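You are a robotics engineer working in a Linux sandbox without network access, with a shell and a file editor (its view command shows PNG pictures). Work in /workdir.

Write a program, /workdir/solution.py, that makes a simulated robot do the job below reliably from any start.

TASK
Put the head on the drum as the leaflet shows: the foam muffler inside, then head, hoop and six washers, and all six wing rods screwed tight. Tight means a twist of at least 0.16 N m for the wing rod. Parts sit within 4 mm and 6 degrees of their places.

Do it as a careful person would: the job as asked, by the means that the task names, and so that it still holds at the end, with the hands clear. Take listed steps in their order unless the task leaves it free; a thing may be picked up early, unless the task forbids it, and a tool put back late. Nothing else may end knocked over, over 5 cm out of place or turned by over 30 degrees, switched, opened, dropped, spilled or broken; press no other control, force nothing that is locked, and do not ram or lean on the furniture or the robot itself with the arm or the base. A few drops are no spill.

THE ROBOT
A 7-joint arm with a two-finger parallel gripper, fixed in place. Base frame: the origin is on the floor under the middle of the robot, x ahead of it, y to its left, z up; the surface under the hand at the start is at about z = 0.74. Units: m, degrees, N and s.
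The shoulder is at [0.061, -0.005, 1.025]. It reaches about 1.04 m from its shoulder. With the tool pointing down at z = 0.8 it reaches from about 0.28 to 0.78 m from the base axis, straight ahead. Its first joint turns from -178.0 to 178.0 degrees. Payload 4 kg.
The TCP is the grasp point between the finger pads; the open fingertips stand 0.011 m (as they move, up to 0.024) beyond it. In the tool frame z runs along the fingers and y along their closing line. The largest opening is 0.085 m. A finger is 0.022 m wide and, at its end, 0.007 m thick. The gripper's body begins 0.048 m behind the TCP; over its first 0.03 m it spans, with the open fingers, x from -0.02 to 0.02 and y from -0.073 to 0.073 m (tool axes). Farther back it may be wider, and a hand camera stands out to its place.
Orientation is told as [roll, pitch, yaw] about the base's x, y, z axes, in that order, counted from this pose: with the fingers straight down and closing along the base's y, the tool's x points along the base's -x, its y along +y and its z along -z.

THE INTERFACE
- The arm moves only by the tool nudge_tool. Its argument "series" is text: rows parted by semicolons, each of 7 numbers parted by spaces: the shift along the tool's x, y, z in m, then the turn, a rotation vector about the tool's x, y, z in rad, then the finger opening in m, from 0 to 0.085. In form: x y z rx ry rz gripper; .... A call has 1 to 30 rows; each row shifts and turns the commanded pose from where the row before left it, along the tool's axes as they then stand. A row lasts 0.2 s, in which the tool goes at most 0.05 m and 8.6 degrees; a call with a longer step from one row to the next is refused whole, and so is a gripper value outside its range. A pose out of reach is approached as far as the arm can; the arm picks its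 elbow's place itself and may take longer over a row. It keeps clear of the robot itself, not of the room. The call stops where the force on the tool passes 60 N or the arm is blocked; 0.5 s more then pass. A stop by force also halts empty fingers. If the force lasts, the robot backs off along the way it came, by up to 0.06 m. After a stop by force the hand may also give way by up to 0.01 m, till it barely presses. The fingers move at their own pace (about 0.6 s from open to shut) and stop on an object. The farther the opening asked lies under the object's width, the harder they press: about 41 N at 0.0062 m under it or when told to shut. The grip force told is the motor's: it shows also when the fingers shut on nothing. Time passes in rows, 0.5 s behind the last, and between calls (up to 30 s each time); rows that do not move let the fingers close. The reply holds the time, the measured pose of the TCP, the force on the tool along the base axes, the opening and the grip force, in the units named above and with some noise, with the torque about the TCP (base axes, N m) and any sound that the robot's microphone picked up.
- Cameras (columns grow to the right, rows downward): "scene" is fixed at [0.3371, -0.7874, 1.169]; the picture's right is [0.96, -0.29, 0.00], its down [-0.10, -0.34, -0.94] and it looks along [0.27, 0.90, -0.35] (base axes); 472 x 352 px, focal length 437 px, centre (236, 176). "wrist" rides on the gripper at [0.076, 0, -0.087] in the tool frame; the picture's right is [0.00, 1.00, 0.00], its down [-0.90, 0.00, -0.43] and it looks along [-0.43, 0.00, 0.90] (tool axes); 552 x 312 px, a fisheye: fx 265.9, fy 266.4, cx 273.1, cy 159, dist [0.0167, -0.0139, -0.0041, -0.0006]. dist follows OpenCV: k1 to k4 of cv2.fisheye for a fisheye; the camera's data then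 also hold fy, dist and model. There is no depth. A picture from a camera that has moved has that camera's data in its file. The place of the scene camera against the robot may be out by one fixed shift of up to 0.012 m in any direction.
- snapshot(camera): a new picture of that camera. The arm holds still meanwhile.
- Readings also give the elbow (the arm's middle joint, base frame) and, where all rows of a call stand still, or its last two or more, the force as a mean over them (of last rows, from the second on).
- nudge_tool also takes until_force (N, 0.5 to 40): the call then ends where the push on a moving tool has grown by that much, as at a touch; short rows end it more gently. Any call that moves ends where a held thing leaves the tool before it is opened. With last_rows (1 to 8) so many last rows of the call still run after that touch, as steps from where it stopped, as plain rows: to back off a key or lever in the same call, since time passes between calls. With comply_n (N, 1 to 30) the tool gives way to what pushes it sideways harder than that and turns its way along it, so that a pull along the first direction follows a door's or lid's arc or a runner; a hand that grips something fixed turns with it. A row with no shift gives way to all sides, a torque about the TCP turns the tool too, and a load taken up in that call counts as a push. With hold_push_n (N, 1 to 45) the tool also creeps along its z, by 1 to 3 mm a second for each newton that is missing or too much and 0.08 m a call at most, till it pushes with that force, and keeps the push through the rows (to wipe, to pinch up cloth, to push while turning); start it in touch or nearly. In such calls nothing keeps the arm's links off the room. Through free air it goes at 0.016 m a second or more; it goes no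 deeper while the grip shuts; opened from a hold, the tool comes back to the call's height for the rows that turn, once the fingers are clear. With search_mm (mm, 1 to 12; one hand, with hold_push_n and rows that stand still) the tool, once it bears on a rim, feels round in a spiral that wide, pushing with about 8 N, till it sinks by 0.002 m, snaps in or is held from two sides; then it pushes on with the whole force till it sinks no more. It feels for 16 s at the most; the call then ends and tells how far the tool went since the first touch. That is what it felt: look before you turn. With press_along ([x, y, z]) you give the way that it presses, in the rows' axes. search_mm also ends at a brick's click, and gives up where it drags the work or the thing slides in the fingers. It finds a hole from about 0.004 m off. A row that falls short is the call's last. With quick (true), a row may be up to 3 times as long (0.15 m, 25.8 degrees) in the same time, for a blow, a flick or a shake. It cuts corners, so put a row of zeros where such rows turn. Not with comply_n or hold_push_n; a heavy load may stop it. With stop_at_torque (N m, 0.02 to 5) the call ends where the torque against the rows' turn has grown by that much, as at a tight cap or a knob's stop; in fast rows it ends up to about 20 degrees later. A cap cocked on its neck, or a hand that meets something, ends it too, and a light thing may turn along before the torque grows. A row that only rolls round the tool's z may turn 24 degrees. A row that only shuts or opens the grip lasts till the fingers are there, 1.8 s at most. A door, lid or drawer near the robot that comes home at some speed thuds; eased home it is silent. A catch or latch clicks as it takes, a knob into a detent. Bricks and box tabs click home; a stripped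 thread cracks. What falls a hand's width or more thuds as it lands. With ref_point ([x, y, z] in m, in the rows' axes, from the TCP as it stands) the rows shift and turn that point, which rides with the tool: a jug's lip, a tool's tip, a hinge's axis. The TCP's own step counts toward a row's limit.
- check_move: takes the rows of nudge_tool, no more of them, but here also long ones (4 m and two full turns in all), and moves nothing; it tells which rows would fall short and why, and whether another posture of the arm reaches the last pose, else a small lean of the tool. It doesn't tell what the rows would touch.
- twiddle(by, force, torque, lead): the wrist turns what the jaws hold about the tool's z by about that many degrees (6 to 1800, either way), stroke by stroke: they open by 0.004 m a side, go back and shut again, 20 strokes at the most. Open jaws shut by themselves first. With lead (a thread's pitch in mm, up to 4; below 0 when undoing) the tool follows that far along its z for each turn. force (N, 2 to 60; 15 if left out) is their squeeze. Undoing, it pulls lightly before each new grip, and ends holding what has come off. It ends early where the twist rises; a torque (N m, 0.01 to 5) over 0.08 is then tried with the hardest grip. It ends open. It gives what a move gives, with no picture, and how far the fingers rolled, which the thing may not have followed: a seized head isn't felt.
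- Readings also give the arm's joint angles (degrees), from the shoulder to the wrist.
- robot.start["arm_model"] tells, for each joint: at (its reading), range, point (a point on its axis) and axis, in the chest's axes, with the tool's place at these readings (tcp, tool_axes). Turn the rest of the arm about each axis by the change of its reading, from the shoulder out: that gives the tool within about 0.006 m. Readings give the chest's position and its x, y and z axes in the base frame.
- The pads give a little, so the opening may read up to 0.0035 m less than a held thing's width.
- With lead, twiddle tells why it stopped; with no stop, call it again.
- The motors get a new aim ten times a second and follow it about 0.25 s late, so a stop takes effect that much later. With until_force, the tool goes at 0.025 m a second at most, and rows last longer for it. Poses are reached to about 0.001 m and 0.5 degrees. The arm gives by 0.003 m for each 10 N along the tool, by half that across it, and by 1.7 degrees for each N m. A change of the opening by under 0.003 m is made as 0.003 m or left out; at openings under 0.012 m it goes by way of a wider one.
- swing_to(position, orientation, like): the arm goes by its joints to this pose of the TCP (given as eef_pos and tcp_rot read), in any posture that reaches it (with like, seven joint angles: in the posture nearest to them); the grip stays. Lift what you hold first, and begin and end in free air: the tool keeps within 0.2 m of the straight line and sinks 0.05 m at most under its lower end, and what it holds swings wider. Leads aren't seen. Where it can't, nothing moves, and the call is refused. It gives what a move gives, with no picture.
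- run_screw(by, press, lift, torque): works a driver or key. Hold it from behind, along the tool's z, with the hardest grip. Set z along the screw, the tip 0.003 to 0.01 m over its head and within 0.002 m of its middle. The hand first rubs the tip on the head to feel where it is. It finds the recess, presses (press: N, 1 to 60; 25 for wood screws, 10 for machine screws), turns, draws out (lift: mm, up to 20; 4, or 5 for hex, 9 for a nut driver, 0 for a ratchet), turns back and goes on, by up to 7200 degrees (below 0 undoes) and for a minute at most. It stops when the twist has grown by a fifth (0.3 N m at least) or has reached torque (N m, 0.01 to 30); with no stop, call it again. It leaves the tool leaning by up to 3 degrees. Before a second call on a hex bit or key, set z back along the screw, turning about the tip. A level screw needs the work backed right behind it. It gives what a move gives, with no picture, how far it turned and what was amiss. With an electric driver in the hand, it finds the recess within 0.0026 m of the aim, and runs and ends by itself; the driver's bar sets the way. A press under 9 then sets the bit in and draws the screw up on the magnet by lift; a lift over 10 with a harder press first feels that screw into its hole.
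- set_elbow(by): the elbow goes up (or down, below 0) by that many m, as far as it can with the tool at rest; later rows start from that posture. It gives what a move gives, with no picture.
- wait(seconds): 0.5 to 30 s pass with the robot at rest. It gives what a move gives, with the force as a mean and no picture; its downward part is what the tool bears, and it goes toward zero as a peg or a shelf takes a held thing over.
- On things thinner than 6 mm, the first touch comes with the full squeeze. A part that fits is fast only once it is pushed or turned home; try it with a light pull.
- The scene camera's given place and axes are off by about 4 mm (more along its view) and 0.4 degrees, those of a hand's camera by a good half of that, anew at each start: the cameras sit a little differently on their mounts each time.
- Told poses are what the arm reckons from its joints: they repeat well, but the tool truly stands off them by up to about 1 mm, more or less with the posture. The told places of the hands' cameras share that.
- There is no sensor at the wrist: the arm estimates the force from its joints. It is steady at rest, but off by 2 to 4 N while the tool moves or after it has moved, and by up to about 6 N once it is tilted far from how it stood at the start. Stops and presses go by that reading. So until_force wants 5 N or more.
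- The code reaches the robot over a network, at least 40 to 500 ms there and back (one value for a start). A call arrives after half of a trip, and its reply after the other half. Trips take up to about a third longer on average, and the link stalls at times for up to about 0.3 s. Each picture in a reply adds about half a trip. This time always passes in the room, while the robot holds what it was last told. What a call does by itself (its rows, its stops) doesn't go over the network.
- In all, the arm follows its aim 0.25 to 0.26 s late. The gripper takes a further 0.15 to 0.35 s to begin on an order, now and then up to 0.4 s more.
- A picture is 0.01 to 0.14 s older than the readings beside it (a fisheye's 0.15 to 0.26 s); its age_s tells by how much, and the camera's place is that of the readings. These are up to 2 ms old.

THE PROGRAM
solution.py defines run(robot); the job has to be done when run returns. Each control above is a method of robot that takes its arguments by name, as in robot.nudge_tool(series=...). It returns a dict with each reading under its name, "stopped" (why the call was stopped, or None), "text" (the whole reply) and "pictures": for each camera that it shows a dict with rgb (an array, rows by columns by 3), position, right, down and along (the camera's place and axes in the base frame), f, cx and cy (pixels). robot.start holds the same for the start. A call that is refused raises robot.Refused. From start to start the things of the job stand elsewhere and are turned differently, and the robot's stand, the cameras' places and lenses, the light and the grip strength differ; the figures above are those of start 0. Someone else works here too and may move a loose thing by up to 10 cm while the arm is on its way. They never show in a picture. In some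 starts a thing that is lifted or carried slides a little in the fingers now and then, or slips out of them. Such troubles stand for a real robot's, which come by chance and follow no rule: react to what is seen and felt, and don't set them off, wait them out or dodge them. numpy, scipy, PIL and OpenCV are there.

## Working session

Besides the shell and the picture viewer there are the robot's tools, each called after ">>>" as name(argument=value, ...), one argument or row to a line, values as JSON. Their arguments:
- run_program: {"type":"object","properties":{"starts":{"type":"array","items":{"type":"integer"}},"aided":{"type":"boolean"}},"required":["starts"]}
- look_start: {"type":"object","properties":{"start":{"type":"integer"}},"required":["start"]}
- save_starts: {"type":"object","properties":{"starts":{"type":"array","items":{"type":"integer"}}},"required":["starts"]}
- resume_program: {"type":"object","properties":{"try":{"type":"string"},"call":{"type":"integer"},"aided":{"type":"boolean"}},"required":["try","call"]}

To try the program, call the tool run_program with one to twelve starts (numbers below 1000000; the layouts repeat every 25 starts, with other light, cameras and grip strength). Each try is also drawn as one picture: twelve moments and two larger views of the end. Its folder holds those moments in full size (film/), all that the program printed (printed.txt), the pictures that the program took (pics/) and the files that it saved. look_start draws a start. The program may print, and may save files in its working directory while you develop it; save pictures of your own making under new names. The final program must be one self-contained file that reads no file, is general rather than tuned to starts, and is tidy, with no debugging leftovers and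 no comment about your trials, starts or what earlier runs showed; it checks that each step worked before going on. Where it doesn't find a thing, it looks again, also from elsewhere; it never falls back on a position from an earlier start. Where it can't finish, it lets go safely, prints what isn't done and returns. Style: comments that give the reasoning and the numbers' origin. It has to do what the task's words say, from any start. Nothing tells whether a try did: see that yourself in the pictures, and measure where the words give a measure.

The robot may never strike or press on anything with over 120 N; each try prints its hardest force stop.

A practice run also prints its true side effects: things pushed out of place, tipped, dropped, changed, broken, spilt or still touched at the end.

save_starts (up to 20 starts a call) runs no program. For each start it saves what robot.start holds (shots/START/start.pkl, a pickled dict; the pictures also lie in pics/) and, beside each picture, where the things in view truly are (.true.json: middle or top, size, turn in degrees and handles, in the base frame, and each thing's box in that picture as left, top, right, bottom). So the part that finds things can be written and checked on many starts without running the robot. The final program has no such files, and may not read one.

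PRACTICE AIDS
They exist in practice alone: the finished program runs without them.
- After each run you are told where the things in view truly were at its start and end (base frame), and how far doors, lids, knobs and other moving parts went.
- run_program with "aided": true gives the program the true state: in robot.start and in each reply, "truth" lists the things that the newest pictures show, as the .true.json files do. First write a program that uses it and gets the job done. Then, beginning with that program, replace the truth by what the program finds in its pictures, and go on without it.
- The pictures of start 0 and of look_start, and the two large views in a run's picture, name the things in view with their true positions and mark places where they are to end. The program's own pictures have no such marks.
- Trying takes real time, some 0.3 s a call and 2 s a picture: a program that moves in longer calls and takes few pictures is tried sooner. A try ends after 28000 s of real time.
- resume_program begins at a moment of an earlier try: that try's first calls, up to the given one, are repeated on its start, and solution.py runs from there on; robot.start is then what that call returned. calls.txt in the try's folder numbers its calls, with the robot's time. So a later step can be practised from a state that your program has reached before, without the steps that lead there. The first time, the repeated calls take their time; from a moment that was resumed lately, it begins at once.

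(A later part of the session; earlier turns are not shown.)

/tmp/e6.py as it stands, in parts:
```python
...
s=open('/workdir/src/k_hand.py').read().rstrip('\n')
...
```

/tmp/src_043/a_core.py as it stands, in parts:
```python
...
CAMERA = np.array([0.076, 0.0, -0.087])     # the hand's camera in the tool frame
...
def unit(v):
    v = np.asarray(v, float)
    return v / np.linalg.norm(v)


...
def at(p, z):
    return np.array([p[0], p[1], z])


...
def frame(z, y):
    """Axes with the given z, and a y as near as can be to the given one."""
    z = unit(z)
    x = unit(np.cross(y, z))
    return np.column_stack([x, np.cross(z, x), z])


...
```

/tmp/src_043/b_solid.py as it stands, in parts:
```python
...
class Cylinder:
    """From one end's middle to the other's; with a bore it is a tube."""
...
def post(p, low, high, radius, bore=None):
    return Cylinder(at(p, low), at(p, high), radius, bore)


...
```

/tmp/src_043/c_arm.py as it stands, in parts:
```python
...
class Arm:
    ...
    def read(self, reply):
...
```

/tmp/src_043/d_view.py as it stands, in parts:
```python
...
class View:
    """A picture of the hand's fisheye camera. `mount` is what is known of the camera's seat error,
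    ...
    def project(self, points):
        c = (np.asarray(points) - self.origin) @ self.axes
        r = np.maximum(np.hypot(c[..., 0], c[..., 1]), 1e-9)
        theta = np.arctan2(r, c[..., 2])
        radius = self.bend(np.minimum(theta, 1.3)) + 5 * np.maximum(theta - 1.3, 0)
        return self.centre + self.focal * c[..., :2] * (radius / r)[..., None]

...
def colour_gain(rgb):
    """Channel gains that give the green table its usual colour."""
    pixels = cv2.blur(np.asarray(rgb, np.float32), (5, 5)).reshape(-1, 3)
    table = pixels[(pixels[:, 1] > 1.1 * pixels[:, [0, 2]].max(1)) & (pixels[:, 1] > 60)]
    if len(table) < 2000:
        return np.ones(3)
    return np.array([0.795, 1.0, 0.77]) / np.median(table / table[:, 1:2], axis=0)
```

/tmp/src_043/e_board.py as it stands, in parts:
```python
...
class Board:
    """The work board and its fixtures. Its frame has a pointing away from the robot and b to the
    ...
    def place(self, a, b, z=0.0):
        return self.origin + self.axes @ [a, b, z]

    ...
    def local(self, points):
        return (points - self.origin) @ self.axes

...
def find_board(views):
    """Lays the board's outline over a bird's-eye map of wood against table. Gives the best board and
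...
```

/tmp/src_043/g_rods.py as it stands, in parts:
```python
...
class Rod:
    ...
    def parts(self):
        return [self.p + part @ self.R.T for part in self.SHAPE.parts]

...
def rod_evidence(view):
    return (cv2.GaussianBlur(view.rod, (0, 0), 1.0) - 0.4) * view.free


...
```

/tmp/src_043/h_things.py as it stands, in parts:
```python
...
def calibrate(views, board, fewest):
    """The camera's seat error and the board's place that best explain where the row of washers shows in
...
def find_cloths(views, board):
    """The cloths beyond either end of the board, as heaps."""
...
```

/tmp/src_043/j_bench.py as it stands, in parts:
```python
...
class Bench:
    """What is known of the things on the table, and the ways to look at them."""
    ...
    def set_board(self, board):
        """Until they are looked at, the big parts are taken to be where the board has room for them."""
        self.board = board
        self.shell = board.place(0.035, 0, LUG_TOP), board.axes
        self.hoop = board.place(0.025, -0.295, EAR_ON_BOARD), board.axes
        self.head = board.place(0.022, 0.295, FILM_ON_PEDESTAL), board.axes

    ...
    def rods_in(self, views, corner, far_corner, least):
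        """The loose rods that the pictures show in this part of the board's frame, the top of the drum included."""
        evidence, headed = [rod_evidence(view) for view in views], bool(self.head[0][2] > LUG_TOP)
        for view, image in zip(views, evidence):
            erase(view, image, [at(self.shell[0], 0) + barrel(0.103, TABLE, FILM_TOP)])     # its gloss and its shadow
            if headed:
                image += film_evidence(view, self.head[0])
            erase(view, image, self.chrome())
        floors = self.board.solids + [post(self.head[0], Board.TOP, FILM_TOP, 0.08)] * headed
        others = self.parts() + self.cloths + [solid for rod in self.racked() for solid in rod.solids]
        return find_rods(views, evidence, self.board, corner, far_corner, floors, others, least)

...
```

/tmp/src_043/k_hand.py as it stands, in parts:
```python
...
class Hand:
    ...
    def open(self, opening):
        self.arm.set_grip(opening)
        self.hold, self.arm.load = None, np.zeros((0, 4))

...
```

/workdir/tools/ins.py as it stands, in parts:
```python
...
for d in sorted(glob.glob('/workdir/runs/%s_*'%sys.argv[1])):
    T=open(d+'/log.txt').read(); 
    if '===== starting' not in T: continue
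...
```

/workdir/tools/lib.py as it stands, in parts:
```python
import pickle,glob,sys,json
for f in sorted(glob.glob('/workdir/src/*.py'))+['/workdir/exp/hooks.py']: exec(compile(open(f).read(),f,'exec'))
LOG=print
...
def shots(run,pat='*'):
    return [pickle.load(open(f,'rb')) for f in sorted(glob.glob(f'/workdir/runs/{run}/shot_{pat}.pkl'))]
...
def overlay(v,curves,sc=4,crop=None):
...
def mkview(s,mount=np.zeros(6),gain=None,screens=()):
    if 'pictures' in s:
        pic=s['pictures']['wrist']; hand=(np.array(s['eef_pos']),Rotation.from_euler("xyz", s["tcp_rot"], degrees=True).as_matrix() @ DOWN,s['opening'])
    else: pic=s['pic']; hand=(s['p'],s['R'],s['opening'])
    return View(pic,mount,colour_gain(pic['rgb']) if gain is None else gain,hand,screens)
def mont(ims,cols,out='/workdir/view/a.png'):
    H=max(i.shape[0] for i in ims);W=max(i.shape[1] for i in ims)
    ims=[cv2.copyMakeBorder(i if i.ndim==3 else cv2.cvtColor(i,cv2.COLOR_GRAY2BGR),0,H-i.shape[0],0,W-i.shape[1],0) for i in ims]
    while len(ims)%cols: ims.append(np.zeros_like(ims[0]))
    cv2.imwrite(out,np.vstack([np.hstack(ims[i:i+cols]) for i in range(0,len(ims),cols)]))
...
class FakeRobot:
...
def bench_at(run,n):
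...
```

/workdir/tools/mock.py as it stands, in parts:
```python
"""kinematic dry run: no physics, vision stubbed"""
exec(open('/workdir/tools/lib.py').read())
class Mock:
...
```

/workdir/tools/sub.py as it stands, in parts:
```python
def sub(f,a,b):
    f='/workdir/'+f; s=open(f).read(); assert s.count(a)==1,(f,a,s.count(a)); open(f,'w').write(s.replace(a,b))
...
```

View /workdir/runs/043_start385/film.png

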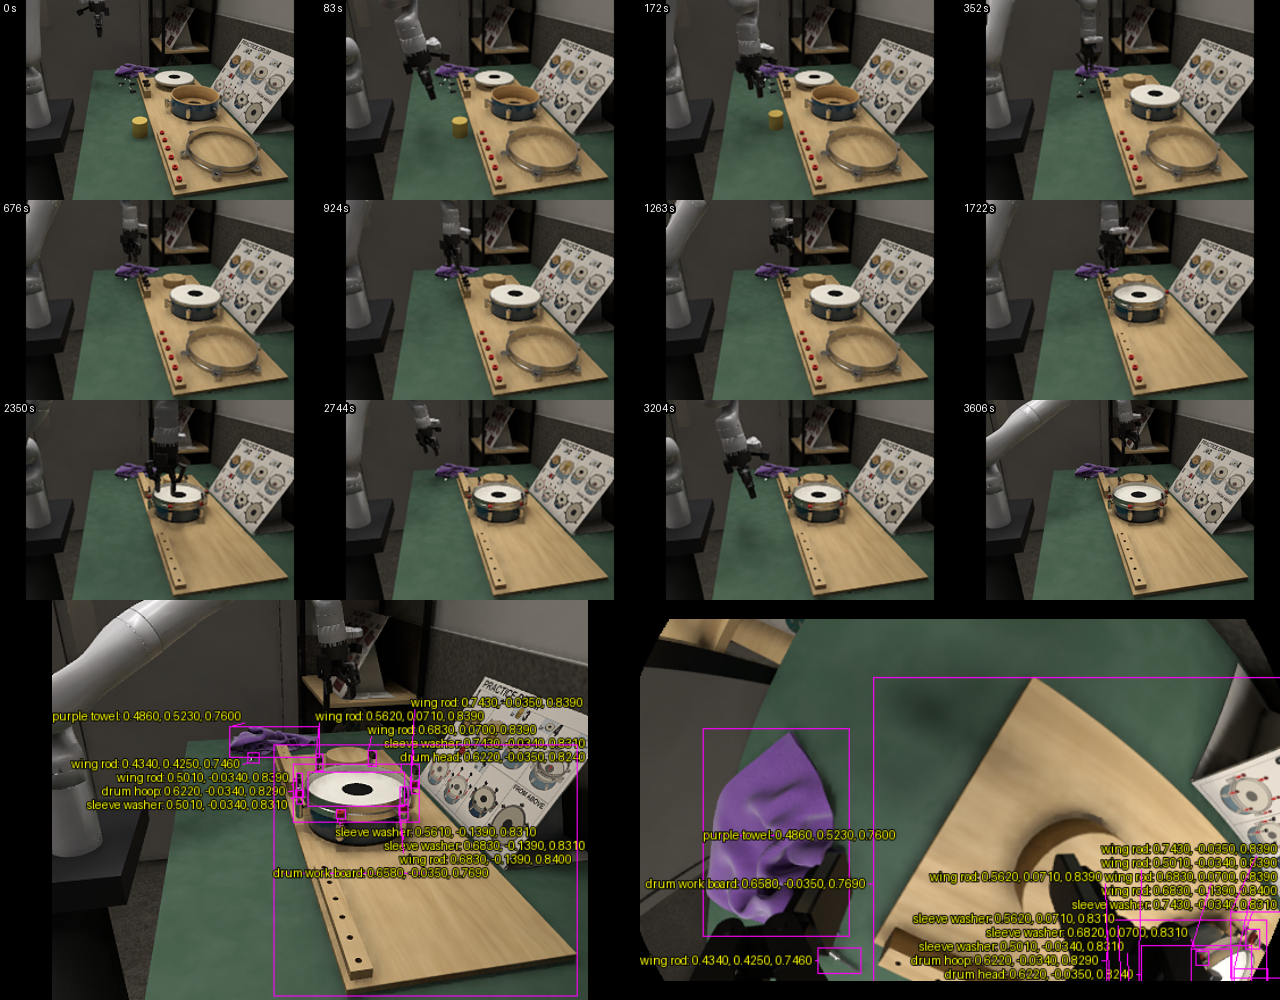

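```bash
cd /workdir && cat src/d_view.py; head -12 runs/043_start385/calls.txt | cut -c1-150
```

```text
# ---------------------------------------------------------------------------- pictures

class View:
    """A picture of the hand's fisheye camera. `mount` is what is known of the camera's seat error,
    a shift (m) and a turn (rad) in its own axes; `gain` takes out the colour cast; `hand` is the
    tool's pose and opening; `screens` are solids that hide what is behind them."""

    def __init__(self, picture, mount, gain, hand, screens=()):
        self.rgb = np.asarray(picture["rgb"], np.float32) * np.float32(gain)
        self.height, self.width = self.rgb.shape[:2]
        told = np.column_stack([picture["right"], picture["down"], picture["along"]])
        self.told_axes = Rotation.from_matrix(told).as_matrix()
        self.told_origin = np.array(picture["position"], float)
        self.focal = np.array([picture["f"], picture.get("fy", picture["f"])])
        self.centre = np.array([picture["cx"], picture["cy"]])
        self.k = np.array(picture["dist"], float)
        self.seat(mount)
        self.screens = screens
        self.free = self.clear_of_hand(*hand)
        self.smooth = cv2.GaussianBlur(self.rgb, (0, 0), 0.7)
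        # Logarithms make colours and contrasts the same in light and shade; the 8 tames the noise in the dark.
        self.log = np.log(self.smooth + 8)
        self.warm = self.log[..., 0] - self.log[..., 1]
        self.blue = self.log[..., 2] - self.log[..., 1]

    def clear_of_hand(self, p, R, opening):
        """The pixels that show neither the fingers nor the lens's black corners."""
        rows, columns = np.mgrid[:self.height, :self.width]
        off_axis = np.hypot(columns - self.centre[0], rows - self.centre[1]) / self.focal[0]
        free = (off_axis < 1.08).astype(np.uint8)
        balls = hand_shape(round(opening, 3))
        for side in (-1, 1):
            finger = balls[(side * balls[:, 1] > opening / 2 - 1e-3) & (balls[:, 2] > -0.06)]
            for part in (finger[finger[:, 3] == 0], finger[finger[:, 2] < tip_reach(opening) - 0.037]):
                outline = cv2.convexHull(self.project(p + part[:, :3] @ R.T).astype(np.int32))
                cv2.fillConvexPoly(free, outline, 0)
        return cv2.erode(free, np.ones((13, 13)), borderValue=0).astype(np.float32)

    def seat(self, mount):
        self.origin = self.told_origin + self.told_axes @ mount[:3]
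        self.axes = self.told_axes @ Rotation.from_rotvec(mount[3:6]).as_matrix()

    def bend(self, theta):
        t = theta * theta
        return theta * (1 + t * (self.k[0] + t * (self.k[1] + t * (self.k[2] + t * self.k[3]))))

    def project(self, points):
        c = (np.asarray(points) - self.origin) @ self.axes
        r = np.maximum(np.hypot(c[..., 0], c[..., 1]), 1e-9)
        theta = np.arctan2(r, c[..., 2])
        radius = self.bend(np.minimum(theta, 1.3)) + 5 * np.maximum(theta - 1.3, 0)
        return self.centre + self.focal * c[..., :2] * (radius / r)[..., None]

    def rays(self, pixels):
        m = (np.asarray(pixels, float) - self.centre) / self.focal
        radius = np.maximum(np.hypot(m[..., 0], m[..., 1]), 1e-9)
        theta = radius.copy()
        for _ in range(6):
            theta = np.minimum(theta + radius - self.bend(theta), 1.4)
        c = np.concatenate([m * (np.sin(theta) / radius)[..., None], np.cos(theta)[..., None]], -1)
        return c @ self.axes.T

    def on_level(self, pixels, z):
        d = self.rays(pixels)
        return self.origin + d * ((z - self.origin[2]) / np.minimum(d[..., 2], -1e-3))[..., None]

    def sample(self, image, pixels):
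        """The image's values at these pixels, interpolated; zero outside."""
        flat = np.asarray(pixels, np.float32).reshape(-1, 2)
        padded = np.zeros((len(flat) // 1000 + 1, 1000, 2), np.float32)     # OpenCV wants a picture's shape
        padded.reshape(-1, 2)[:len(flat)] = flat
        values = cv2.remap(np.asarray(image, np.float32), padded, None, cv2.INTER_LINEAR)
        return values.reshape(-1, *image.shape[2:])[:len(flat)].reshape(np.shape(pixels)[:-1] + image.shape[2:])

    @cached_property
    def depth(self):
        """How far off each pixel's sight line meets a screen, as far as 1 m; 0 where the hand is."""
        rows, columns = np.mgrid[:self.height:2, :self.width:2] + 0.5
        rays = self.rays(np.dstack([columns, rows]))
        depth = np.min([np.ones(rows.shape)] + [solid.entry(self.origin, rays) for solid in self.screens], 0)
        return np.float32(depth).repeat(2, 0).repeat(2, 1)[:self.height, :self.width] * self.free

    def shows(self, points, pixels):
        """Which of the points are in the picture, and hidden neither by the hand nor by a screen."""
        return np.linalg.norm(points - self.origin, axis=-1) < self.sample(self.depth, pixels) + 0.004

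    # Colour classes, as log(red / green) and log(blue / green) after the cast is taken out:
    # table -0.21, -0.24; wood 0.18, -0.35; foam 0.13, -0.65; washers 0.9, -0.2; shirt 0.6, -0.5.
    @cached_property
    def red(self):
        return np.minimum(self.warm + self.blue, 0.45) * (self.blue < 0.2)

    @cached_property
    def dark(self):
        return np.log(np.float32(263)) - self.log[..., 1]

    @cached_property
    def dusky(self):
        """High for black and for the grey sheen of a wing's top; low for white and for all colours."""
        value = self.smooth.max(2)
        neutral = np.maximum(np.minimum((self.greyness - 0.1) / 0.12, (0.4 - self.warm) / 0.15), (60 - value) / 20)
        return np.clip(neutral, 0, 1) * np.clip(1.1 - value / 230, 0, 1)

    @cached_property
    def greyness(self):
        """Zero for the table, for wood and for their blends; 0.3 for black, white and steel."""
        return self.blue + 0.316 + 0.244 * self.warm

    @cached_property
    def steel(self):
        return np.clip((self.greyness - 0.13) / 0.1, -1, 1)

    @cached_property
    def foam(self):
        yellow = np.minimum((-self.blue - 1.3 * self.warm - 0.25) / 0.15, (self.warm + 0.06) / 0.06)
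        return np.clip(yellow, 0, 1)

    @cached_property
    def cloth(self):
        return np.float32(self.warm > 0.42)

    @cached_property
    def rod(self):
        """How much each pixel looks like part of a wing rod (0 to 1): greyer than the ground about it, as
        black as only a wing is, or a thin warm streak, the steel shank, on the green table."""
        grey = self.greyness
        ground = np.float32((self.green() | self.wood()) & (self.free > 0) & (grey < 0.16))
        usual = cv2.GaussianBlur(grey * ground, (0, 0), 12) / (cv2.GaussianBlur(ground, (0, 0), 12) + 1e-4)
        value = self.smooth.max(2)
        light = np.median(value[ground > 0]) if ground.any() else 100
        dent = cv2.morphologyEx(self.log[..., 1], cv2.MORPH_BLACKHAT, np.ones((29, 29)))
        black = np.maximum(np.minimum((dent - 0.3) / 0.4, (0.45 - value / light) / 0.15),
                           np.minimum((dent - 0.85) / 0.25, (0.75 - value / light) / 0.15))
        behind = cv2.morphologyEx(self.warm, cv2.MORPH_OPEN, np.ones((13, 13)))
        streak = (self.warm - behind - 0.06) / 0.12 * (behind < -0.08)
        rod = np.maximum((grey - usual - 0.03) / 0.12, streak) * (self.warm < 0.45)     # no washer or cloth
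        rod = np.clip(np.maximum(rod, black), 0, 1)
        # Anything too wide for a wing is something else: the drum head, a cloth, the floor.
        wide = cv2.morphologyEx(cv2.blur(rod, (5, 5)), cv2.MORPH_OPEN, np.ones((45, 45)))
        return np.clip(rod - cv2.dilate(wide, np.ones((9, 9))), 0, 1) * (self.blue < 0.2)

    def green(self):
        return (self.warm < -0.08) & (self.blue < -0.08)

    def wood(self):
        return (self.warm > 0.05) & (self.warm < 0.36) & (self.blue < -0.18) & (self.blue > -0.52)


def colour_gain(rgb):
    """Channel gains that give the green table its usual colour."""
    pixels = cv2.blur(np.asarray(rgb, np.float32), (5, 5)).reshape(-1, 3)
    table = pixels[(pixels[:, 1] > 1.1 * pixels[:, [0, 2]].max(1)) & (pixels[:, 1] > 60)]
    if len(table) < 2000:
        return np.ones(3)
    return np.array([0.795, 1.0, 0.77]) / np.median(table / table[:, 1:2], axis=0)
1 1.1 s wait
2 1.2 s snapshot
3 8.6 s nudge_tool
4 11.4 s nudge_tool
5 13.7 s set_elbow
6 15.1 s nudge_tool
7 16.2 s wait
8 16.3 s snapshot
9 19.6 s nudge_tool
10 20.4 s nudge_tool
11 21.5 s wait
12 21.6 s snapshot
```

```bash
cd /workdir && cat > tools/pics.py <<'E'
exec(open('/workdir/tools/lib.py').read())
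from PIL import Image
def pics(run):
    out=[]
    for f in sorted(glob.glob(f'/workdir/runs/{run}/pics/*_wrist.json'),key=lambda f:int(f.split('/')[-1].split('_')[0])):
        d=json.load(open(f)); d['n']=int(f.split('/')[-1].split('_')[0]); d['file']=f.replace('.json','.png'); out.append(d)
    return out
def load(d,mount=np.zeros(6),gain=None,screens=(),opening=0.085):
    pic=dict(d,rgb=np.array(Image.open(d['file']).convert('RGB')))
    right,down,along=[np.array(d[k]) for k in ('right','down','along')]
    z=unit(-0.43*down+0.9*along); R=frame(z,right); p=np.array(d['position'])-R@CAMERA
    return View(pic,mount,colour_gain(pic['rgb']) if gain is None else gain,(p,R,opening),screens)
E
cat > /tmp/a.py <<'E'
exec(open('/workdir/tools/pics.py').read())
P=pics('043_start385'); rod=np.array([0.433,0.4245,0.746])
near=[d for d in P if np.linalg.norm(np.array(d['position'])-rod)<0.2]
print(len(P),[d['n'] for d in near])
ims=[]
for d in near[:3]+near[len(near)//2:len(near)//2+3]+near[-3:]:
    v=load(d); u=v.project(rod)
    ims.append(overlay(v,[],4,(*u,100,80)))
mont(ims,3)
E
python3 /tmp/a.py
```

```text
585 [242, 246, 365, 385, 389, 408, 412, 424]
```

View /workdir/view/a.png

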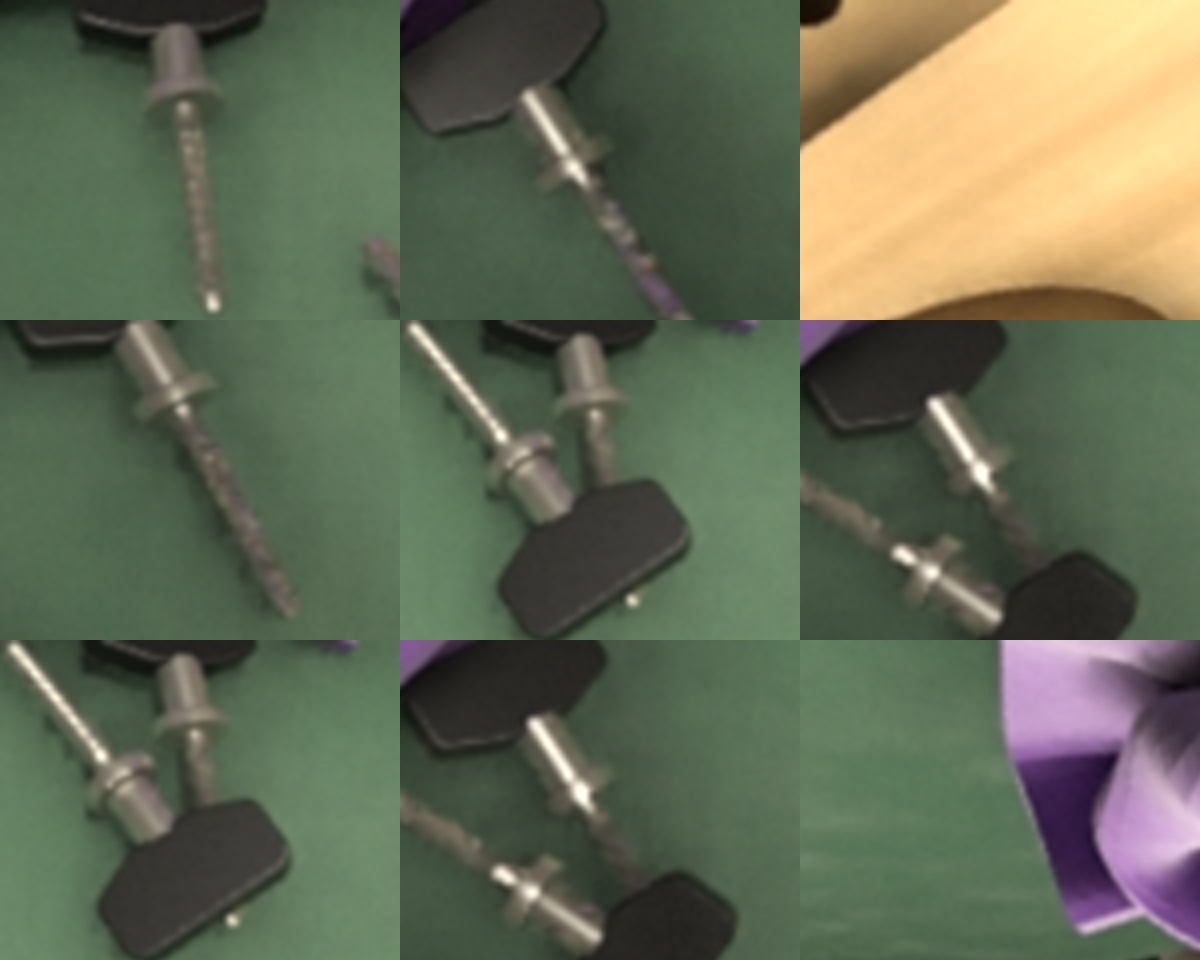

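```bash
cd /workdir && cat > /tmp/a.py <<'E'
exec(open('/workdir/tools/pics.py').read())
P=pics('043_start385')
for d in P[:24]: print(d['n'],d['position'],end=' | ')
print()
gain=colour_gain(np.array(Image.open(P[0]['file']).convert('RGB')))
b=Bench(FakeRobot(385)); b.gain=gain
board,share=find_board([load(P[1],gain=gain)]); b.set_board(board); print(share,board.origin,board.yaw)
r=calibrate([load(d,gain=gain,screens=board.solids) for d in P[2:5]],board,4)
b.mount=r[0]; b.set_board(r[1])
pickle.dump((b.mount,gain,(*b.board.origin[:2],b.board.yaw)),open('/tmp/b385.pkl','wb'))
E
python3 /tmp/a.py
```

```text
0 [0.2412, 0.3325, 1.1114] | 2 [0.2412, 0.3325, 1.1114] | 10 [0.5103, -0.3596, 0.9715] | 15 [0.5102, -0.3304, 0.9516] | 21 [0.5106, -0.3011, 0.9712] | 27 [0.5108, -0.3101, 0.971] | 32 [0.5092, -0.2809, 0.9517] | 38 [0.5101, -0.2518, 0.9711] | 44 [0.5108, -0.4111, 0.9711] | 49 [0.51, -0.3805, 0.9517] | 55 [0.5106, -0.351, 0.9714] | 60 [0.4086, -0.2563, 1.0115] | 65 [0.408, -0.1271, 1.0123] | 70 [0.4089, 0.0137, 1.0111] | 75 [0.4085, 0.1634, 1.0112] | 80 [0.4083, 0.293, 1.0111] | 83 [0.4085, 0.4232, 1.0118] | 88 [0.5734, 0.4235, 1.0113] | 93 [0.5738, 0.2937, 1.0115] | 97 [0.5742, 0.163, 1.0112] | 101 [0.5732, 0.013, 1.0116] | 104 [0.5729, -0.126, 1.0116] | 109 [0.5303, 0.1386, 0.9917] | 113 [0.5311, 0.1856, 0.9911] | 
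0.419015 [ 0.652 -0.04   0.   ] 0.0
cal 13 0.11114565385226828 [ 0.0027 -0.002  -0.0005  0.0015 -0.      0.0036  0.0018 -0.0026 -0.2718]
```

```bash
cd /workdir && cat > /tmp/a.py <<'E'
exec(open('/workdir/tools/pics.py').read())
P=pics('043_start385'); N={d['n']:d for d in P}
b=Bench(FakeRobot(385)); b.mount,b.gain,bd=pickle.load(open('/tmp/b385.pkl','rb')); b.set_board(Board(*bd))
scr=list(b.board.solids)+[post(b.shell[0], Board.TOP, 0.829, 0.1015),Cylinder(b.head[0] - 0.013 * b.head[1][:, 2], b.head[0], 0.107)]
views=[load(N[n],b.mount,b.gain,scr) for n in N if 60<=n<=104]
b.cloths=find_cloths(views,b.board)
for h in b.cloths: print(len(h.tree.data),h.tree.data.min(0),h.tree.data.max(0))
def show(rods):
    for r in rods+REJ: print('REJ' if r in REJ else 'rod',(r.p+r.axis*.0255).round(3),r.p.round(3),round(r.merit),round(r.share,2))
    REJ.clear()
show(b.rods_in(views,(-0.35, -0.25), (0.03, 0.55),250))
v=[load(N[n],b.mount,b.gain,scr) for n in (80,83,88)]
mont([bgr(x) for x in v]+[u8(x.rod) for x in v]+[u8(rod_evidence(x),-.4,.6) for x in v],3)
E
python3 /tmp/a.py
```

```text
27 [0.4224 0.4561 0.746 ] [0.6144 0.5764 0.806 ]
rod [0.458 0.362 0.747] [0.465 0.338 0.744] 410 0.47
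rod [0.449 0.255 0.747] [0.457 0.231 0.744] 401 0.45
rod [0.4   0.334 0.747] [0.405 0.359 0.744] 372 0.49
rod [0.505 0.186 0.79 ] [0.516 0.182 0.813] 164 0.44
rod [0.506 0.133 0.791] [0.516 0.134 0.814] 157 0.45
REJ [0.446 0.428 0.772] [0.436 0.437 0.75 ] 75 0.24
REJ [0.433 0.415 0.773] [0.432 0.415 0.747] 81 0.27
```

View /workdir/view/a.png

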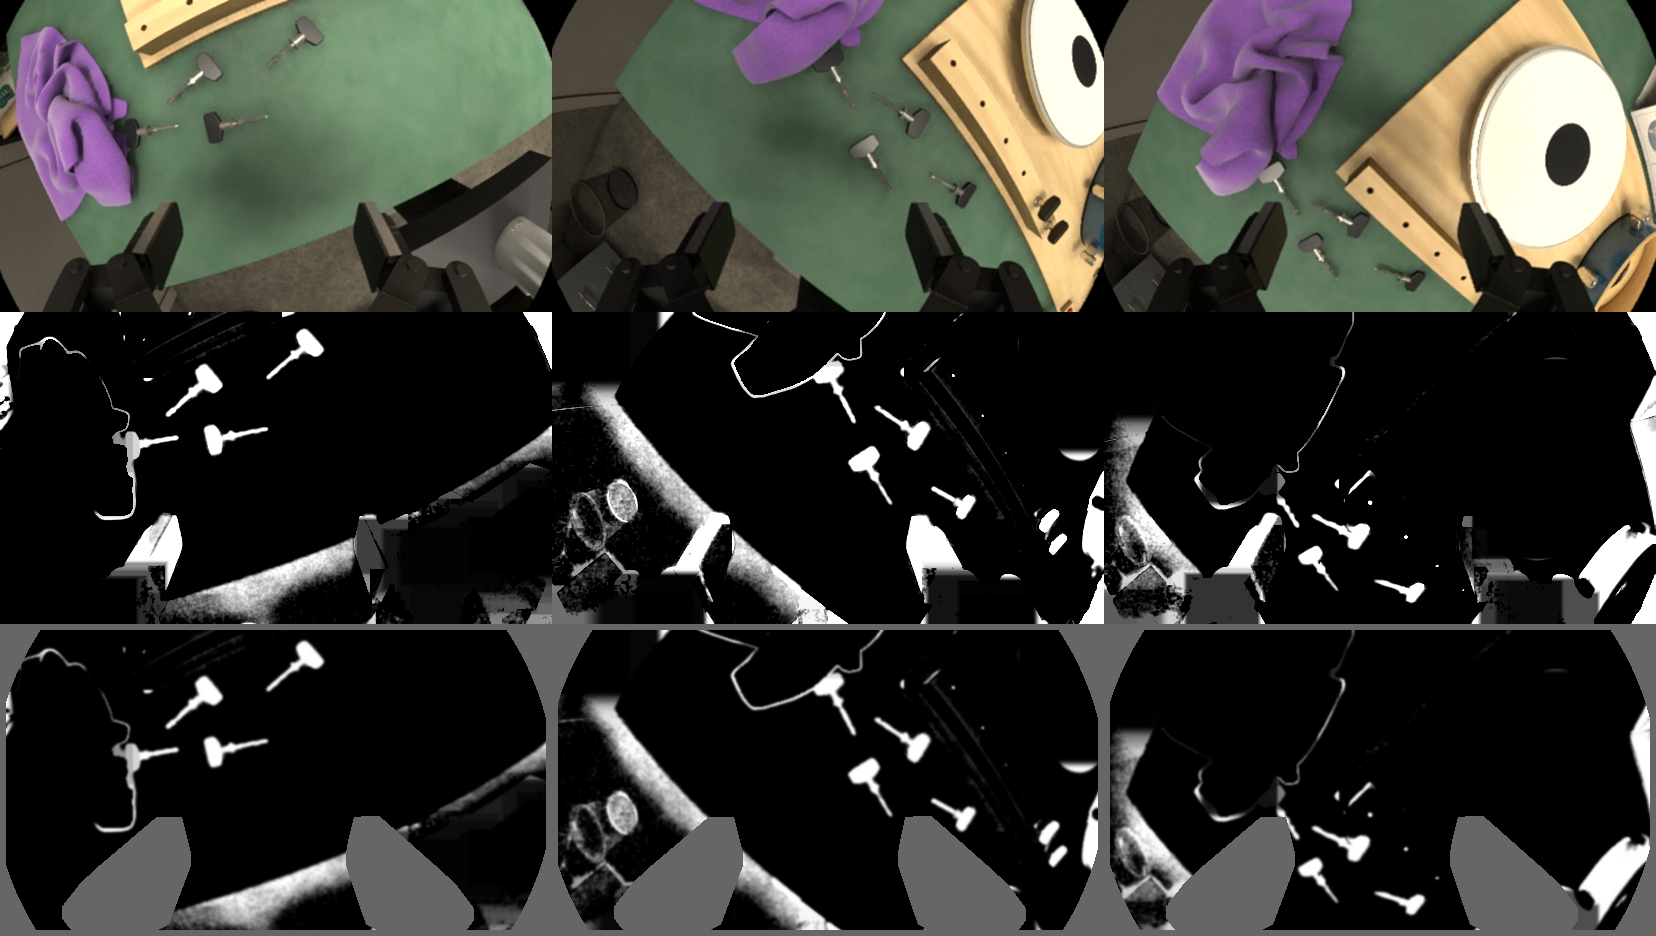

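```bash
cd /workdir && cat >> /tmp/a.py <<'E'
print('no cloths'); keep=b.cloths; b.cloths=[]
show(b.rods_in(views,(-0.35, -0.25), (0.03, 0.55),250))
x=v[0]; m=(x.blue>0.25)&(x.free>0)
print('towel warm',np.percentile(x.warm[m],[5,25,50,75,95]),'blue',np.percentile(x.blue[m],[5,25,50,75,95]))
E
python3 /tmp/a.py | tail -12; grep -l "shirt" shots/*/pics/*.true.json | wc -l; python3 - <<'E'
import json,glob,collections
for n in range(25):
    th={}
    for c in ('wrist','scene'):
        for t in json.load(open(f'/workdir/shots/{n}/pics/000_{c}.true.json'))['things']: th[t['name'],tuple(t['centre'])]=t
    o=[(k[0],k[1]) for k in th if not any(w in k[0] for w in ('drum','rod','washer','muffler'))]
    rods=[k[1] for k in th if 'rod' in k[0]]
    import numpy as np
    print(n,[(a,b,round(min(np.linalg.norm(np.array(b)-r) for r in rods),3)) for a,b in o])
E
ls shots | wc -l; cat src/f_fit.py | sed -n 100,150p
```

```text
rod [0.506 0.133 0.791] [0.516 0.134 0.814] 157 0.45
REJ [0.446 0.428 0.772] [0.436 0.437 0.75 ] 75 0.24
REJ [0.433 0.415 0.773] [0.432 0.415 0.747] 81 0.27
no cloths
rod [0.458 0.362 0.747] [0.465 0.338 0.744] 410 0.47
rod [0.449 0.255 0.747] [0.457 0.231 0.744] 401 0.45
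rod [0.4   0.334 0.747] [0.405 0.359 0.744] 372 0.49
rod [0.505 0.186 0.79 ] [0.516 0.182 0.813] 164 0.44
rod [0.506 0.133 0.791] [0.516 0.134 0.814] 157 0.45
REJ [0.446 0.428 0.772] [0.436 0.437 0.75 ] 75 0.24
REJ [0.433 0.415 0.773] [0.432 0.415 0.747] 81 0.27
towel warm [0.2428 0.3116 0.3629 0.4154 0.444 ] blue [0.2877 0.3877 0.4657 0.5354 0.5669]
2
0 []
1 []
2 []
3 [('orange band t-shirt', (0.62, -0.449, 0.775), np.float64(0.761))]
4 []
5 []
6 []
7 []
8 []
9 []
10 []
11 []
12 []
13 []
14 []
15 []
16 []
17 []
18 []
19 []
20 []
21 []
22 []
23 []
24 []
25
            misses.append(miss)
            clear.append(clearness)
        if sum(map(len, misses)) < 8:
            return p, R, 0.0
        J, miss, clear = np.vstack(slopes), np.concatenate(misses), np.concatenate(clear)
        step = np.zeros(6)
        for width in span * np.array([2.0, 0.8, 0.5, 0.35, 0.3]):
            # Neighbouring points err together, so each counts as if it were a few pixels unsure.
            weight = 0.3 * clear / (1 + ((miss - J @ step) / width) ** 2) ** 2
            step = np.linalg.solve(J.T @ (J * weight[:, None]) + np.eye(6), J.T @ (weight * miss) - x)
        x = x + step
        share = np.mean(clear * (np.abs(miss - J @ step) < 1))
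    return (*pose(x), share)


def seek(views, paint, marks, guess, reach, yaws, lifts):
    """Slides, turns and lifts a pattern of marks (x, y, z, weight) within reach of the guess to where it
    gathers most paint."""
    steps = np.arange(-reach, reach + 0.001, 0.003)
    grid = guess + np.array([(x, y, z) for x in steps for y in steps for z in lifts])
    images = [cv2.GaussianBlur(getattr(view, paint), (0, 0), 1.5) * view.free for view in views]
    scores = np.zeros((len(yaws), len(grid)))
    for score, yaw in zip(scores, yaws):
        points = grid[:, None] + marks[:, :3] @ turn(UP, yaw).T
        for view, image in zip(views, images):
            score += view.sample(image, view.project(points)) @ marks[:, 3]
    k, i = np.unravel_index(np.argmax(scores), scores.shape)
    return grid[i], turn(UP, yaws[k])


def votes(views, images, points):
    """The mean of the images over the pictures that show each point. Near pictures count more, and one
    picture alone is held in doubt."""
    total, weights = np.zeros(len(points)), np.zeros(len(points))
    for view, image in zip(views, images):
        pixels = view.project(points)
        weight = view.shows(points, pixels) * 0.06 / ((points - view.origin) ** 2).sum(1)
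        total += weight * view.sample(image, pixels)
        weights += weight
    return total / (weights + 1)


def peaks(points, scores, least, apart):
    """The best-scoring points, no two nearer than `apart`."""
    points = points[scores > least][np.argsort(-scores[scores > least])]
    found = []
    while len(points):
        found.append(points[0])
        points = points[np.linalg.norm(points - points[0], axis=1) > apart]
    return found
```

```bash
cd /workdir && cat > /tmp/c.py <<'E'
import pickle,glob,numpy as np,re
for d in sorted(glob.glob('/workdir/runs/0[34][0-9]_start*')):
    fs=sorted(glob.glob(d+'/shot_*.pkl'))[:26]
    if len(fs)<20: continue
    th={}
    for f in fs:
        for t in pickle.load(open(f,'rb'))['truth'] or []: th[t['name'],tuple(np.round(t['centre'],2))]=t
    o={k[0]:k[1] for k in th if not any(w in k[0] for w in ('drum','rod','washer','muffler'))}
    rods=[k[1] for k in th if 'rod' in k[0]]
    n=int(d.split('start')[1])
    if o: print(d[14:],n%25,[(a[:8],round(float(min(np.linalg.norm(np.array(b)-r) for r in rods)),3)) for a,b in o.items()],end=' ; ')
E
python3 /tmp/c.py
```

```text
030_start216 16 [('orange b', 0.756), ('purple t', 0.163)] ; 030_start217 17 [('purple t', 0.071), ('orange b', 0.77)] ; 030_start218 18 [('orange b', 0.796), ('purple t', 0.091)] ; 030_start219 19 [('orange b', 0.762), ('purple t', 0.146)] ; 030_start220 20 [('purple t', 0.127), ('orange b', 0.77)] ; 030_start222 22 [('orange b', 0.76), ('purple t', 0.168)] ; 030_start223 23 [('orange b', 0.766), ('purple t', 0.124)] ; 030_start225 0 [('orange b', 0.764), ('purple t', 0.168)] ; 030_start226 1 [('orange b', 0.774), ('purple t', 0.107)] ; 030_start227 2 [('orange b', 0.78), ('purple t', 0.13)] ; 030_start230 5 [('orange b', 0.769), ('purple t', 0.134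)] ; 030_start236 11 [('orange b', 0.76), ('purple t', 0.121)] ; 032_start251 1 [('orange b', 0.774), ('purple t', 0.107)] ; 032_start253 3 [('orange b', 0.762), ('purple t', 0.131)] ; 032_start254 4 [('orange b', 0.777), ('purple t', 0.091)] ; 032_start255 5 [('orange b', 0.769), ('purple t', 0.134)] ; 032_start256 6 [('orange b', 0.792), ('purple t', 0.17)] ; 032_start257 7 [('orange b', 0.771), ('purple t', 0.135)] ; 032_start258 8 [('orange b', 0.733), ('purple t', 0.165)] ; 032_start259 9 [('orange b', 0.785), ('purple t', 0.121)] ; 032_start260 10 [('orange b', 0.796), ('purple t', 0.117)] ; 032_start262 12 [('purple t', 0.142), ('orange b', 0.762)] ; 032_start263 13 [('orange b', 0.807), ('purple t', 0.134)] ; 032_start272 22 [('orange b', 0.76), ('purple t', 0.168)] ; 034_start255 5 [('orange b', 0.769), ('purple t', 0.134)] ; 034_start263 13 [('orange b', 0.807), ('purple t', 0.134)] ; 034_start264 14 [('orange b', 0.773), ('purple t', 0.153)] ; 034_start265 15 [('orange b', 0.771), ('purple t', 0.162)] ; 034_start271 21 [('orange b', 0.51), ('purple t', 0.11)] ; 034_start274 24 [('orange b', 0.771), ('purple t', 0.102)] ; 034_start280 5 [('orange b', 0.769), ('purple t', 0.134)] ; 034_start281 6 [('orange b', 0.792), ('purple t', 0.17)] ; 039_start283 8 [('purple t', 0.165), ('orange b', 0.733)] ; 039_start288 13 [('orange b', 0.807), ('purple t', 0.134)] ; 039_start290 15 [('orange b', 0.771), ('purple t', 0.162)] ; 039_start299 24 [('orange b', 0.771), ('purple t', 0.102)] ; 039_start305 5 [('orange b', 0.769), ('purple t', 0.134)] ; 039_start306 6 [('orange b', 0.792), ('purple t', 0.17)] ; 040_start276 1 [('orange b', 0.774), ('purple t', 0.107)] ; 040_start277 2 [('orange b', 0.78), ('purple t', 0.13)] ; 040_start278 3 [('orange b', 0.762), ('purple t', 0.131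)] ; 040_start279 4 [('purple t', 0.091), ('orange b', 0.777)] ; 040_start283 8 [('purple t', 0.165), ('orange b', 0.733)] ; 040_start288 13 [('orange b', 0.807), ('purple t', 0.134)] ; 040_start290 15 [('orange b', 0.771), ('purple t', 0.162)] ; 040_start299 24 [('orange b', 0.771), ('purple t', 0.102)] ; 040_start305 5 [('orange b', 0.769), ('purple t', 0.134)] ; 040_start306 6 [('orange b', 0.792), ('purple t', 0.17)] ; 041_start325 0 [('orange b', 0.764), ('purple t', 0.168)] ; 041_start327 2 [('orange b', 0.78), ('purple t', 0.13)] ; 041_start336 11 [('orange b', 0.76), ('purple t', 0.121)] ; 041_start339 14 [('orange b', 0.773), ('purple t', 0.153)] ; 041_start340 15 [('orange b', 0.771), ('purple t', 0.162)] ; 041_start341 16 [('orange b', 0.756), ('purple t', 0.163)] ; 041_start342 17 [('purple t', 0.071), ('orange b', 0.77)] ; 041_start343 18 [('orange b', 0.796), ('purple t', 0.091)] ; 041_start344 19 [('orange b', 0.762), ('purple t', 0.146)] ; 041_start345 20 [('orange b', 0.77), ('purple t', 0.127)] ; 041_start346 21 [('orange b', 0.51), ('purple t', 0.11)] ; 041_start348 23 [('orange b', 0.766), ('purple t', 0.124)] ; 042_start336 11 [('orange b', 0.76), ('purple t', 0.121)] ; 042_start342 17 [('purple t', 0.071), ('orange b', 0.77)] ; 042_start346 21 [('orange b', 0.51), ('purple t', 0.11)] ; 042_start349 24 [('purple t', 0.102), ('orange b', 0.771)] ; 042_start351 1 [('orange b', 0.774), ('purple t', 0.107)] ; 042_start353 3 [('orange b', 0.762), ('purple t', 0.131)] ; 042_start354 4 [('orange b', 0.777), ('purple t', 0.091)] ; 042_start356 6 [('orange b', 0.792), ('purple t', 0.17)] ; 042_start357 7 [('orange b', 0.771), ('purple t', 0.135)] ; 042_start359 9 [('orange b', 0.785), ('purple t', 0.121)] ; 042_start362 12 [('orange b', 0.762), ('purple t', 0.142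)] ; 042_start363 13 [('orange b', 0.807), ('purple t', 0.134)] ; 
```

```bash
cd /workdir && python3 - <<'E'
exec(open('/workdir/tools/sub.py').read())
sub('src/d_view.py',"""    # table -0.21, -0.24; wood 0.18, -0.35; foam 0.13, -0.65; washers 0.9, -0.2; shirt 0.6, -0.5.
""","""    # table -0.21, -0.24; wood 0.18, -0.35; foam 0.13, -0.65; washers 0.9, -0.2; shirt 0.6, -0.5; towel 0.4, 0.5.
""")
sub('src/d_view.py',"""        return np.float32(self.warm > 0.42)
""","""        return np.float32((self.warm > 0.42) | (self.warm > 0.15) & (self.blue > 0.2))
""")
sub('src/d_view.py',"""        rod = np.clip(np.maximum(rod, black), 0, 1)
        # Anything too wide for a wing is something else: the drum head, a cloth, the floor.
        wide = cv2.morphologyEx(cv2.blur(rod, (5, 5)), cv2.MORPH_OPEN, np.ones((45, 45)))
        return np.clip(rod - cv2.dilate(wide, np.ones((9, 9))), 0, 1) * (self.blue < 0.2)
""","""        # The towel's edge is left out with it, for there it blends with the table into grey.
        rod = np.clip(np.maximum(rod, black), 0, 1) * (cv2.dilate(self.blue, np.ones((5, 5))) < 0.2)
        # Anything too wide for a wing is something else: the drum head, the floor.
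        wide = cv2.morphologyEx(cv2.blur(rod, (5, 5)), cv2.MORPH_OPEN, np.ones((45, 45)))
        return np.clip(rod - cv2.dilate(wide, np.ones((9, 9))), 0, 1)
""")
sub('src/g_rods.py',"""    return (cv2.GaussianBlur(view.rod, (0, 0), 1.0) - 0.4) * view.free
""","""    \"\"\"What each pixel says for a rod or against it; a cloth says less, for a rod may reach under its edge.\"\"\"
    return (cv2.GaussianBlur(view.rod + 0.25 * view.cloth, (0, 0), 1.0) - 0.4) * view.free
""")
sub('src/j_bench.py',"others = self.parts() + self.cloths + [solid","others = self.parts() + [solid")
E
python3 /tmp/a.py | head -12
cat > tools/evrods.py <<'E'
import sys,os,re
src=sys.argv[1]
exec(open('/workdir/tools/lib.py').read().replace('/workdir/src/',src+'/'))
LOG=lambda *a:None
def views_of(b,ss):
    scr=list(b.board.solids)+[post(b.shell[0], Board.TOP, 0.829, 0.1015),Cylinder(b.head[0] - 0.013 * b.head[1][:, 2], b.head[0], 0.107)]
    return [mkview(s,b.mount,b.gain,scr) for s in ss]
def judge(tag,rods,ss,within=None):
    T={tuple(t['centre']):t for s in ss for t in s['truth'] if 'rod' in t['name']}
    C=np.array(list(T)); out=[]
    for r in rods:
        c=r.p+r.axis*.0255; d=np.linalg.norm(C-c,axis=1); t=list(T.values())[d.argmin()]
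        if t['tilt']<3 and d.min()<.03: continue
        out.append(dict(tag=tag,true=tuple(t['centre']),err=d.min(),score=r.score,c=c))
    for c,t in T.items():
        if t['tilt']>=3 and (within is None or np.linalg.norm(np.array(c)-within)<.04) and not any(o['true']==c and o['err']<.012 for o in out): out.append(dict(tag=tag,true=c,err=None,score=0,c=None))
    return out
res=[]
for d in sorted(glob.glob('/workdir/runs/04[012]_start*'))+sorted(glob.glob('/workdir/runs/032_start*')):
    run=d.split('/')[-1]; log=open(d+'/log.txt').read()
    n=int(re.search(r'^survey shot (\d+)',log,re.M).group(1))
    b,_=bench_at(run,n+1); b0,_=bench_at(run,n); b.shell,b.head,b.hoop=b0.shell,b0.head,b0.hoop
    ss=[s for s in [shots(run,'%03d'%i)[0] for i in range(2,n+1)] if s['pic']['position'][2]>1.0]
    v=views_of(b,ss); b.cloths=cl=find_cloths(v,b.board)
    res+=judge((run,'survey'),b.rods_in(v,(-0.35, -0.25), (0.03, 0.55),250),ss)
    towel=[t['centre'] for s in ss for t in s['truth'] if 'towel' in t['name']][0]
    res.append(dict(tag=(run,'cloth'),n=[len(h.tree.data) for h in cl]))
    for m in re.finditer(r'^study shot (\d+)',log,re.M):
        n=int(m.group(1)); ss=[shots(run,'%03d'%i)[0] for i in range(n-2,n+1)]
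        mid=at(np.mean([s['pic']['position'] for s in ss],0),.75)
        if np.linalg.norm((mid-towel)[:2])>.15: continue
        b,_=bench_at(run,n); b.cloths=cl; a,bb,_=b.board.local(mid); a+=.025 if a<Board.ROW else -.025
        res+=judge((run,'study',n),b.rods_in(views_of(b,ss),(a-.075,bb-.075),(a+.075,bb+.075),250),ss,b.board.place(a,bb,.75))
    pickle.dump(res,open(sys.argv[2],'wb'))
E
(OMP_NUM_THREADS=1 python3 tools/evrods.py /tmp/src_043 /tmp/old.pkl & OMP_NUM_THREADS=1 python3 tools/evrods.py /workdir/src /tmp/new.pkl; wait) 2>&1 | tail
```

```text
862 [0.3743 0.4442 0.746 ] [0.6144 0.6247 0.806 ]
rod [0.458 0.362 0.747] [0.465 0.338 0.744] 410 0.47
rod [0.449 0.255 0.747] [0.457 0.231 0.744] 401 0.45
rod [0.4   0.334 0.747] [0.405 0.359 0.744] 372 0.49
rod [0.505 0.186 0.79 ] [0.516 0.182 0.813] 164 0.44
rod [0.506 0.133 0.791] [0.516 0.134 0.814] 157 0.45
rod [0.433 0.423 0.747] [0.44  0.447 0.744] 362 0.53
no cloths
rod [0.458 0.362 0.747] [0.465 0.338 0.744] 410 0.47
rod [0.449 0.255 0.747] [0.457 0.231 0.744] 401 0.45
rod [0.4   0.334 0.747] [0.405 0.359 0.744] 372 0.49
rod [0.505 0.186 0.79 ] [0.516 0.182 0.813] 164 0.44
```

```bash
cd /workdir && cat > /tmp/cmp.py <<'E'
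import pickle,numpy as np,sys
for f in sys.argv[1:]:
    R=pickle.load(open(f,'rb')); cl=[r['n'] for r in R if 'n' in r]; R=[r for r in R if 'n' not in r]
    print(f,'runs',len(cl),'cloth pts',np.percentile([max(c or [0]) for c in cl],[0,10,50,100]))
    for kind in ('survey','study'):
        X=[r for r in R if r['tag'][1]==kind]; ok=[r for r in X if r['err'] is not None and r['err']<.012]; bad=[r for r in X if r['err'] is not None and r['err']>=.012]; miss=[r for r in X if r['err'] is None]
        print(' ',kind,'ok',len(ok),'err med %.1f p95 %.1f'%tuple(1000*np.percentile([r['err'] for r in ok],[50,95])),'score p5 %.0f med %.0f'%tuple(np.percentile([r['score'] for r in ok],[5,50])),'false',len(bad),'missed',len(miss))
        print('    false',[(r['tag'][0][4:].replace('start',''),round(r['err']*1000),round(r['score'])) for r in bad])
        print('    miss',[(r['tag'][0][4:].replace('start',''),r['true']) for r in miss])
E
python3 /tmp/cmp.py /tmp/old.pkl /tmp/new.pkl
```

```text
/tmp/old.pkl runs 46 cloth pts [ 19.  27.  52. 113.]
  survey ok 221 err med 1.3 p95 3.1 score p5 454 med 614 false 12 missed 9
    false [('278', 38, 341), ('327', 30, 380), ('336', 346, 498), ('336', 23, 298), ('336', 23, 437), ('336', 72, 256), ('348', 39, 342), ('346', 25, 370), ('351', 16, 398), ('353', 36, 340), ('253', 38, 319), ('258', 237, 289)]
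    miss [('327', (0.54, 0.311, 0.764)), ('336', (0.491, 0.361, 0.747)), ('336', (0.474, 0.262, 0.747)), ('336', (0.665, 0.062, 0.761)), ('336', (0.484, 0.113, 0.747)), ('342', (0.484, 0.447, 0.749)), ('342', (0.484, 0.447, 0.749)), ('346', (0.475, 0.041, 0.752)), ('351', (0.537, 0.222, 0.789))]
  study ok 45 err med 1.3 p95 5.9 score p5 272 med 641 false 21 missed 9
    false [('336', 19, 506), ('336', 19, 514), ('336', 22, 583), ('336', 18, 495), ('336', 23, 586), ('336', 18, 476), ('336', 22, 573), ('336', 18, 514), ('336', 23, 556), ('336', 19, 503), ('336', 22, 596), ('336', 18, 494), ('336', 22, 524), ('336', 18, 514), ('342', 30, 361), ('336', 40, 290), ('342', 39, 347), ('349', 32, 367), ('359', 30, 288), ('259', 42, 396), ('259', 28, 254)]
    miss [('336', (0.491, 0.361, 0.747)), ('336', (0.491, 0.361, 0.747)), ('336', (0.487, 0.365, 0.747)), ('336', (0.486, 0.365, 0.747)), ('336', (0.486, 0.365, 0.747)), ('336', (0.486, 0.365, 0.747)), ('336', (0.486, 0.366, 0.747)), ('336', (0.486, 0.364, 0.747)), ('342', (0.484, 0.447, 0.748))]
/tmp/new.pkl runs 46 cloth pts [ 504.   523.5  737.  1040. ]
  survey ok 223 err med 1.3 p95 3.1 score p5 448 med 614 false 13 missed 7
    false [('278', 38, 341), ('327', 29, 369), ('336', 346, 498), ('336', 23, 431), ('336', 23, 298), ('336', 72, 260), ('348', 39, 342), ('346', 25, 370), ('351', 16, 398), ('353', 36, 340), ('253', 38, 319), ('258', 237, 289), ('260', 39, 325)]
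    miss [('327', (0.54, 0.311, 0.764)), ('336', (0.491, 0.361, 0.747)), ('336', (0.474, 0.262, 0.747)), ('336', (0.665, 0.062, 0.761)), ('336', (0.484, 0.113, 0.747)), ('346', (0.475, 0.041, 0.752)), ('351', (0.537, 0.222, 0.789))]
  study ok 45 err med 1.3 p95 7.8 score p5 323 med 636 false 20 missed 9
    false [('336', 19, 577), ('336', 19, 560), ('336', 21, 610), ('336', 18, 541), ('336', 22, 646), ('336', 19, 553), ('336', 22, 609), ('336', 18, 549), ('336', 22, 611), ('336', 19, 546), ('336', 22, 627), ('336', 18, 538), ('336', 23, 492), ('336', 18, 571), ('342', 30, 361), ('336', 40, 290), ('342', 39, 347), ('349', 32, 367), ('359', 30, 288), ('259', 42, 392)]
    miss [('336', (0.491, 0.361, 0.747)), ('336', (0.491, 0.361, 0.747)), ('336', (0.487, 0.365, 0.747)), ('336', (0.486, 0.365, 0.747)), ('336', (0.486, 0.365, 0.747)), ('336', (0.486, 0.365, 0.747)), ('336', (0.486, 0.366, 0.747)), ('336', (0.486, 0.364, 0.747)), ('342', (0.484, 0.447, 0.748))]
```

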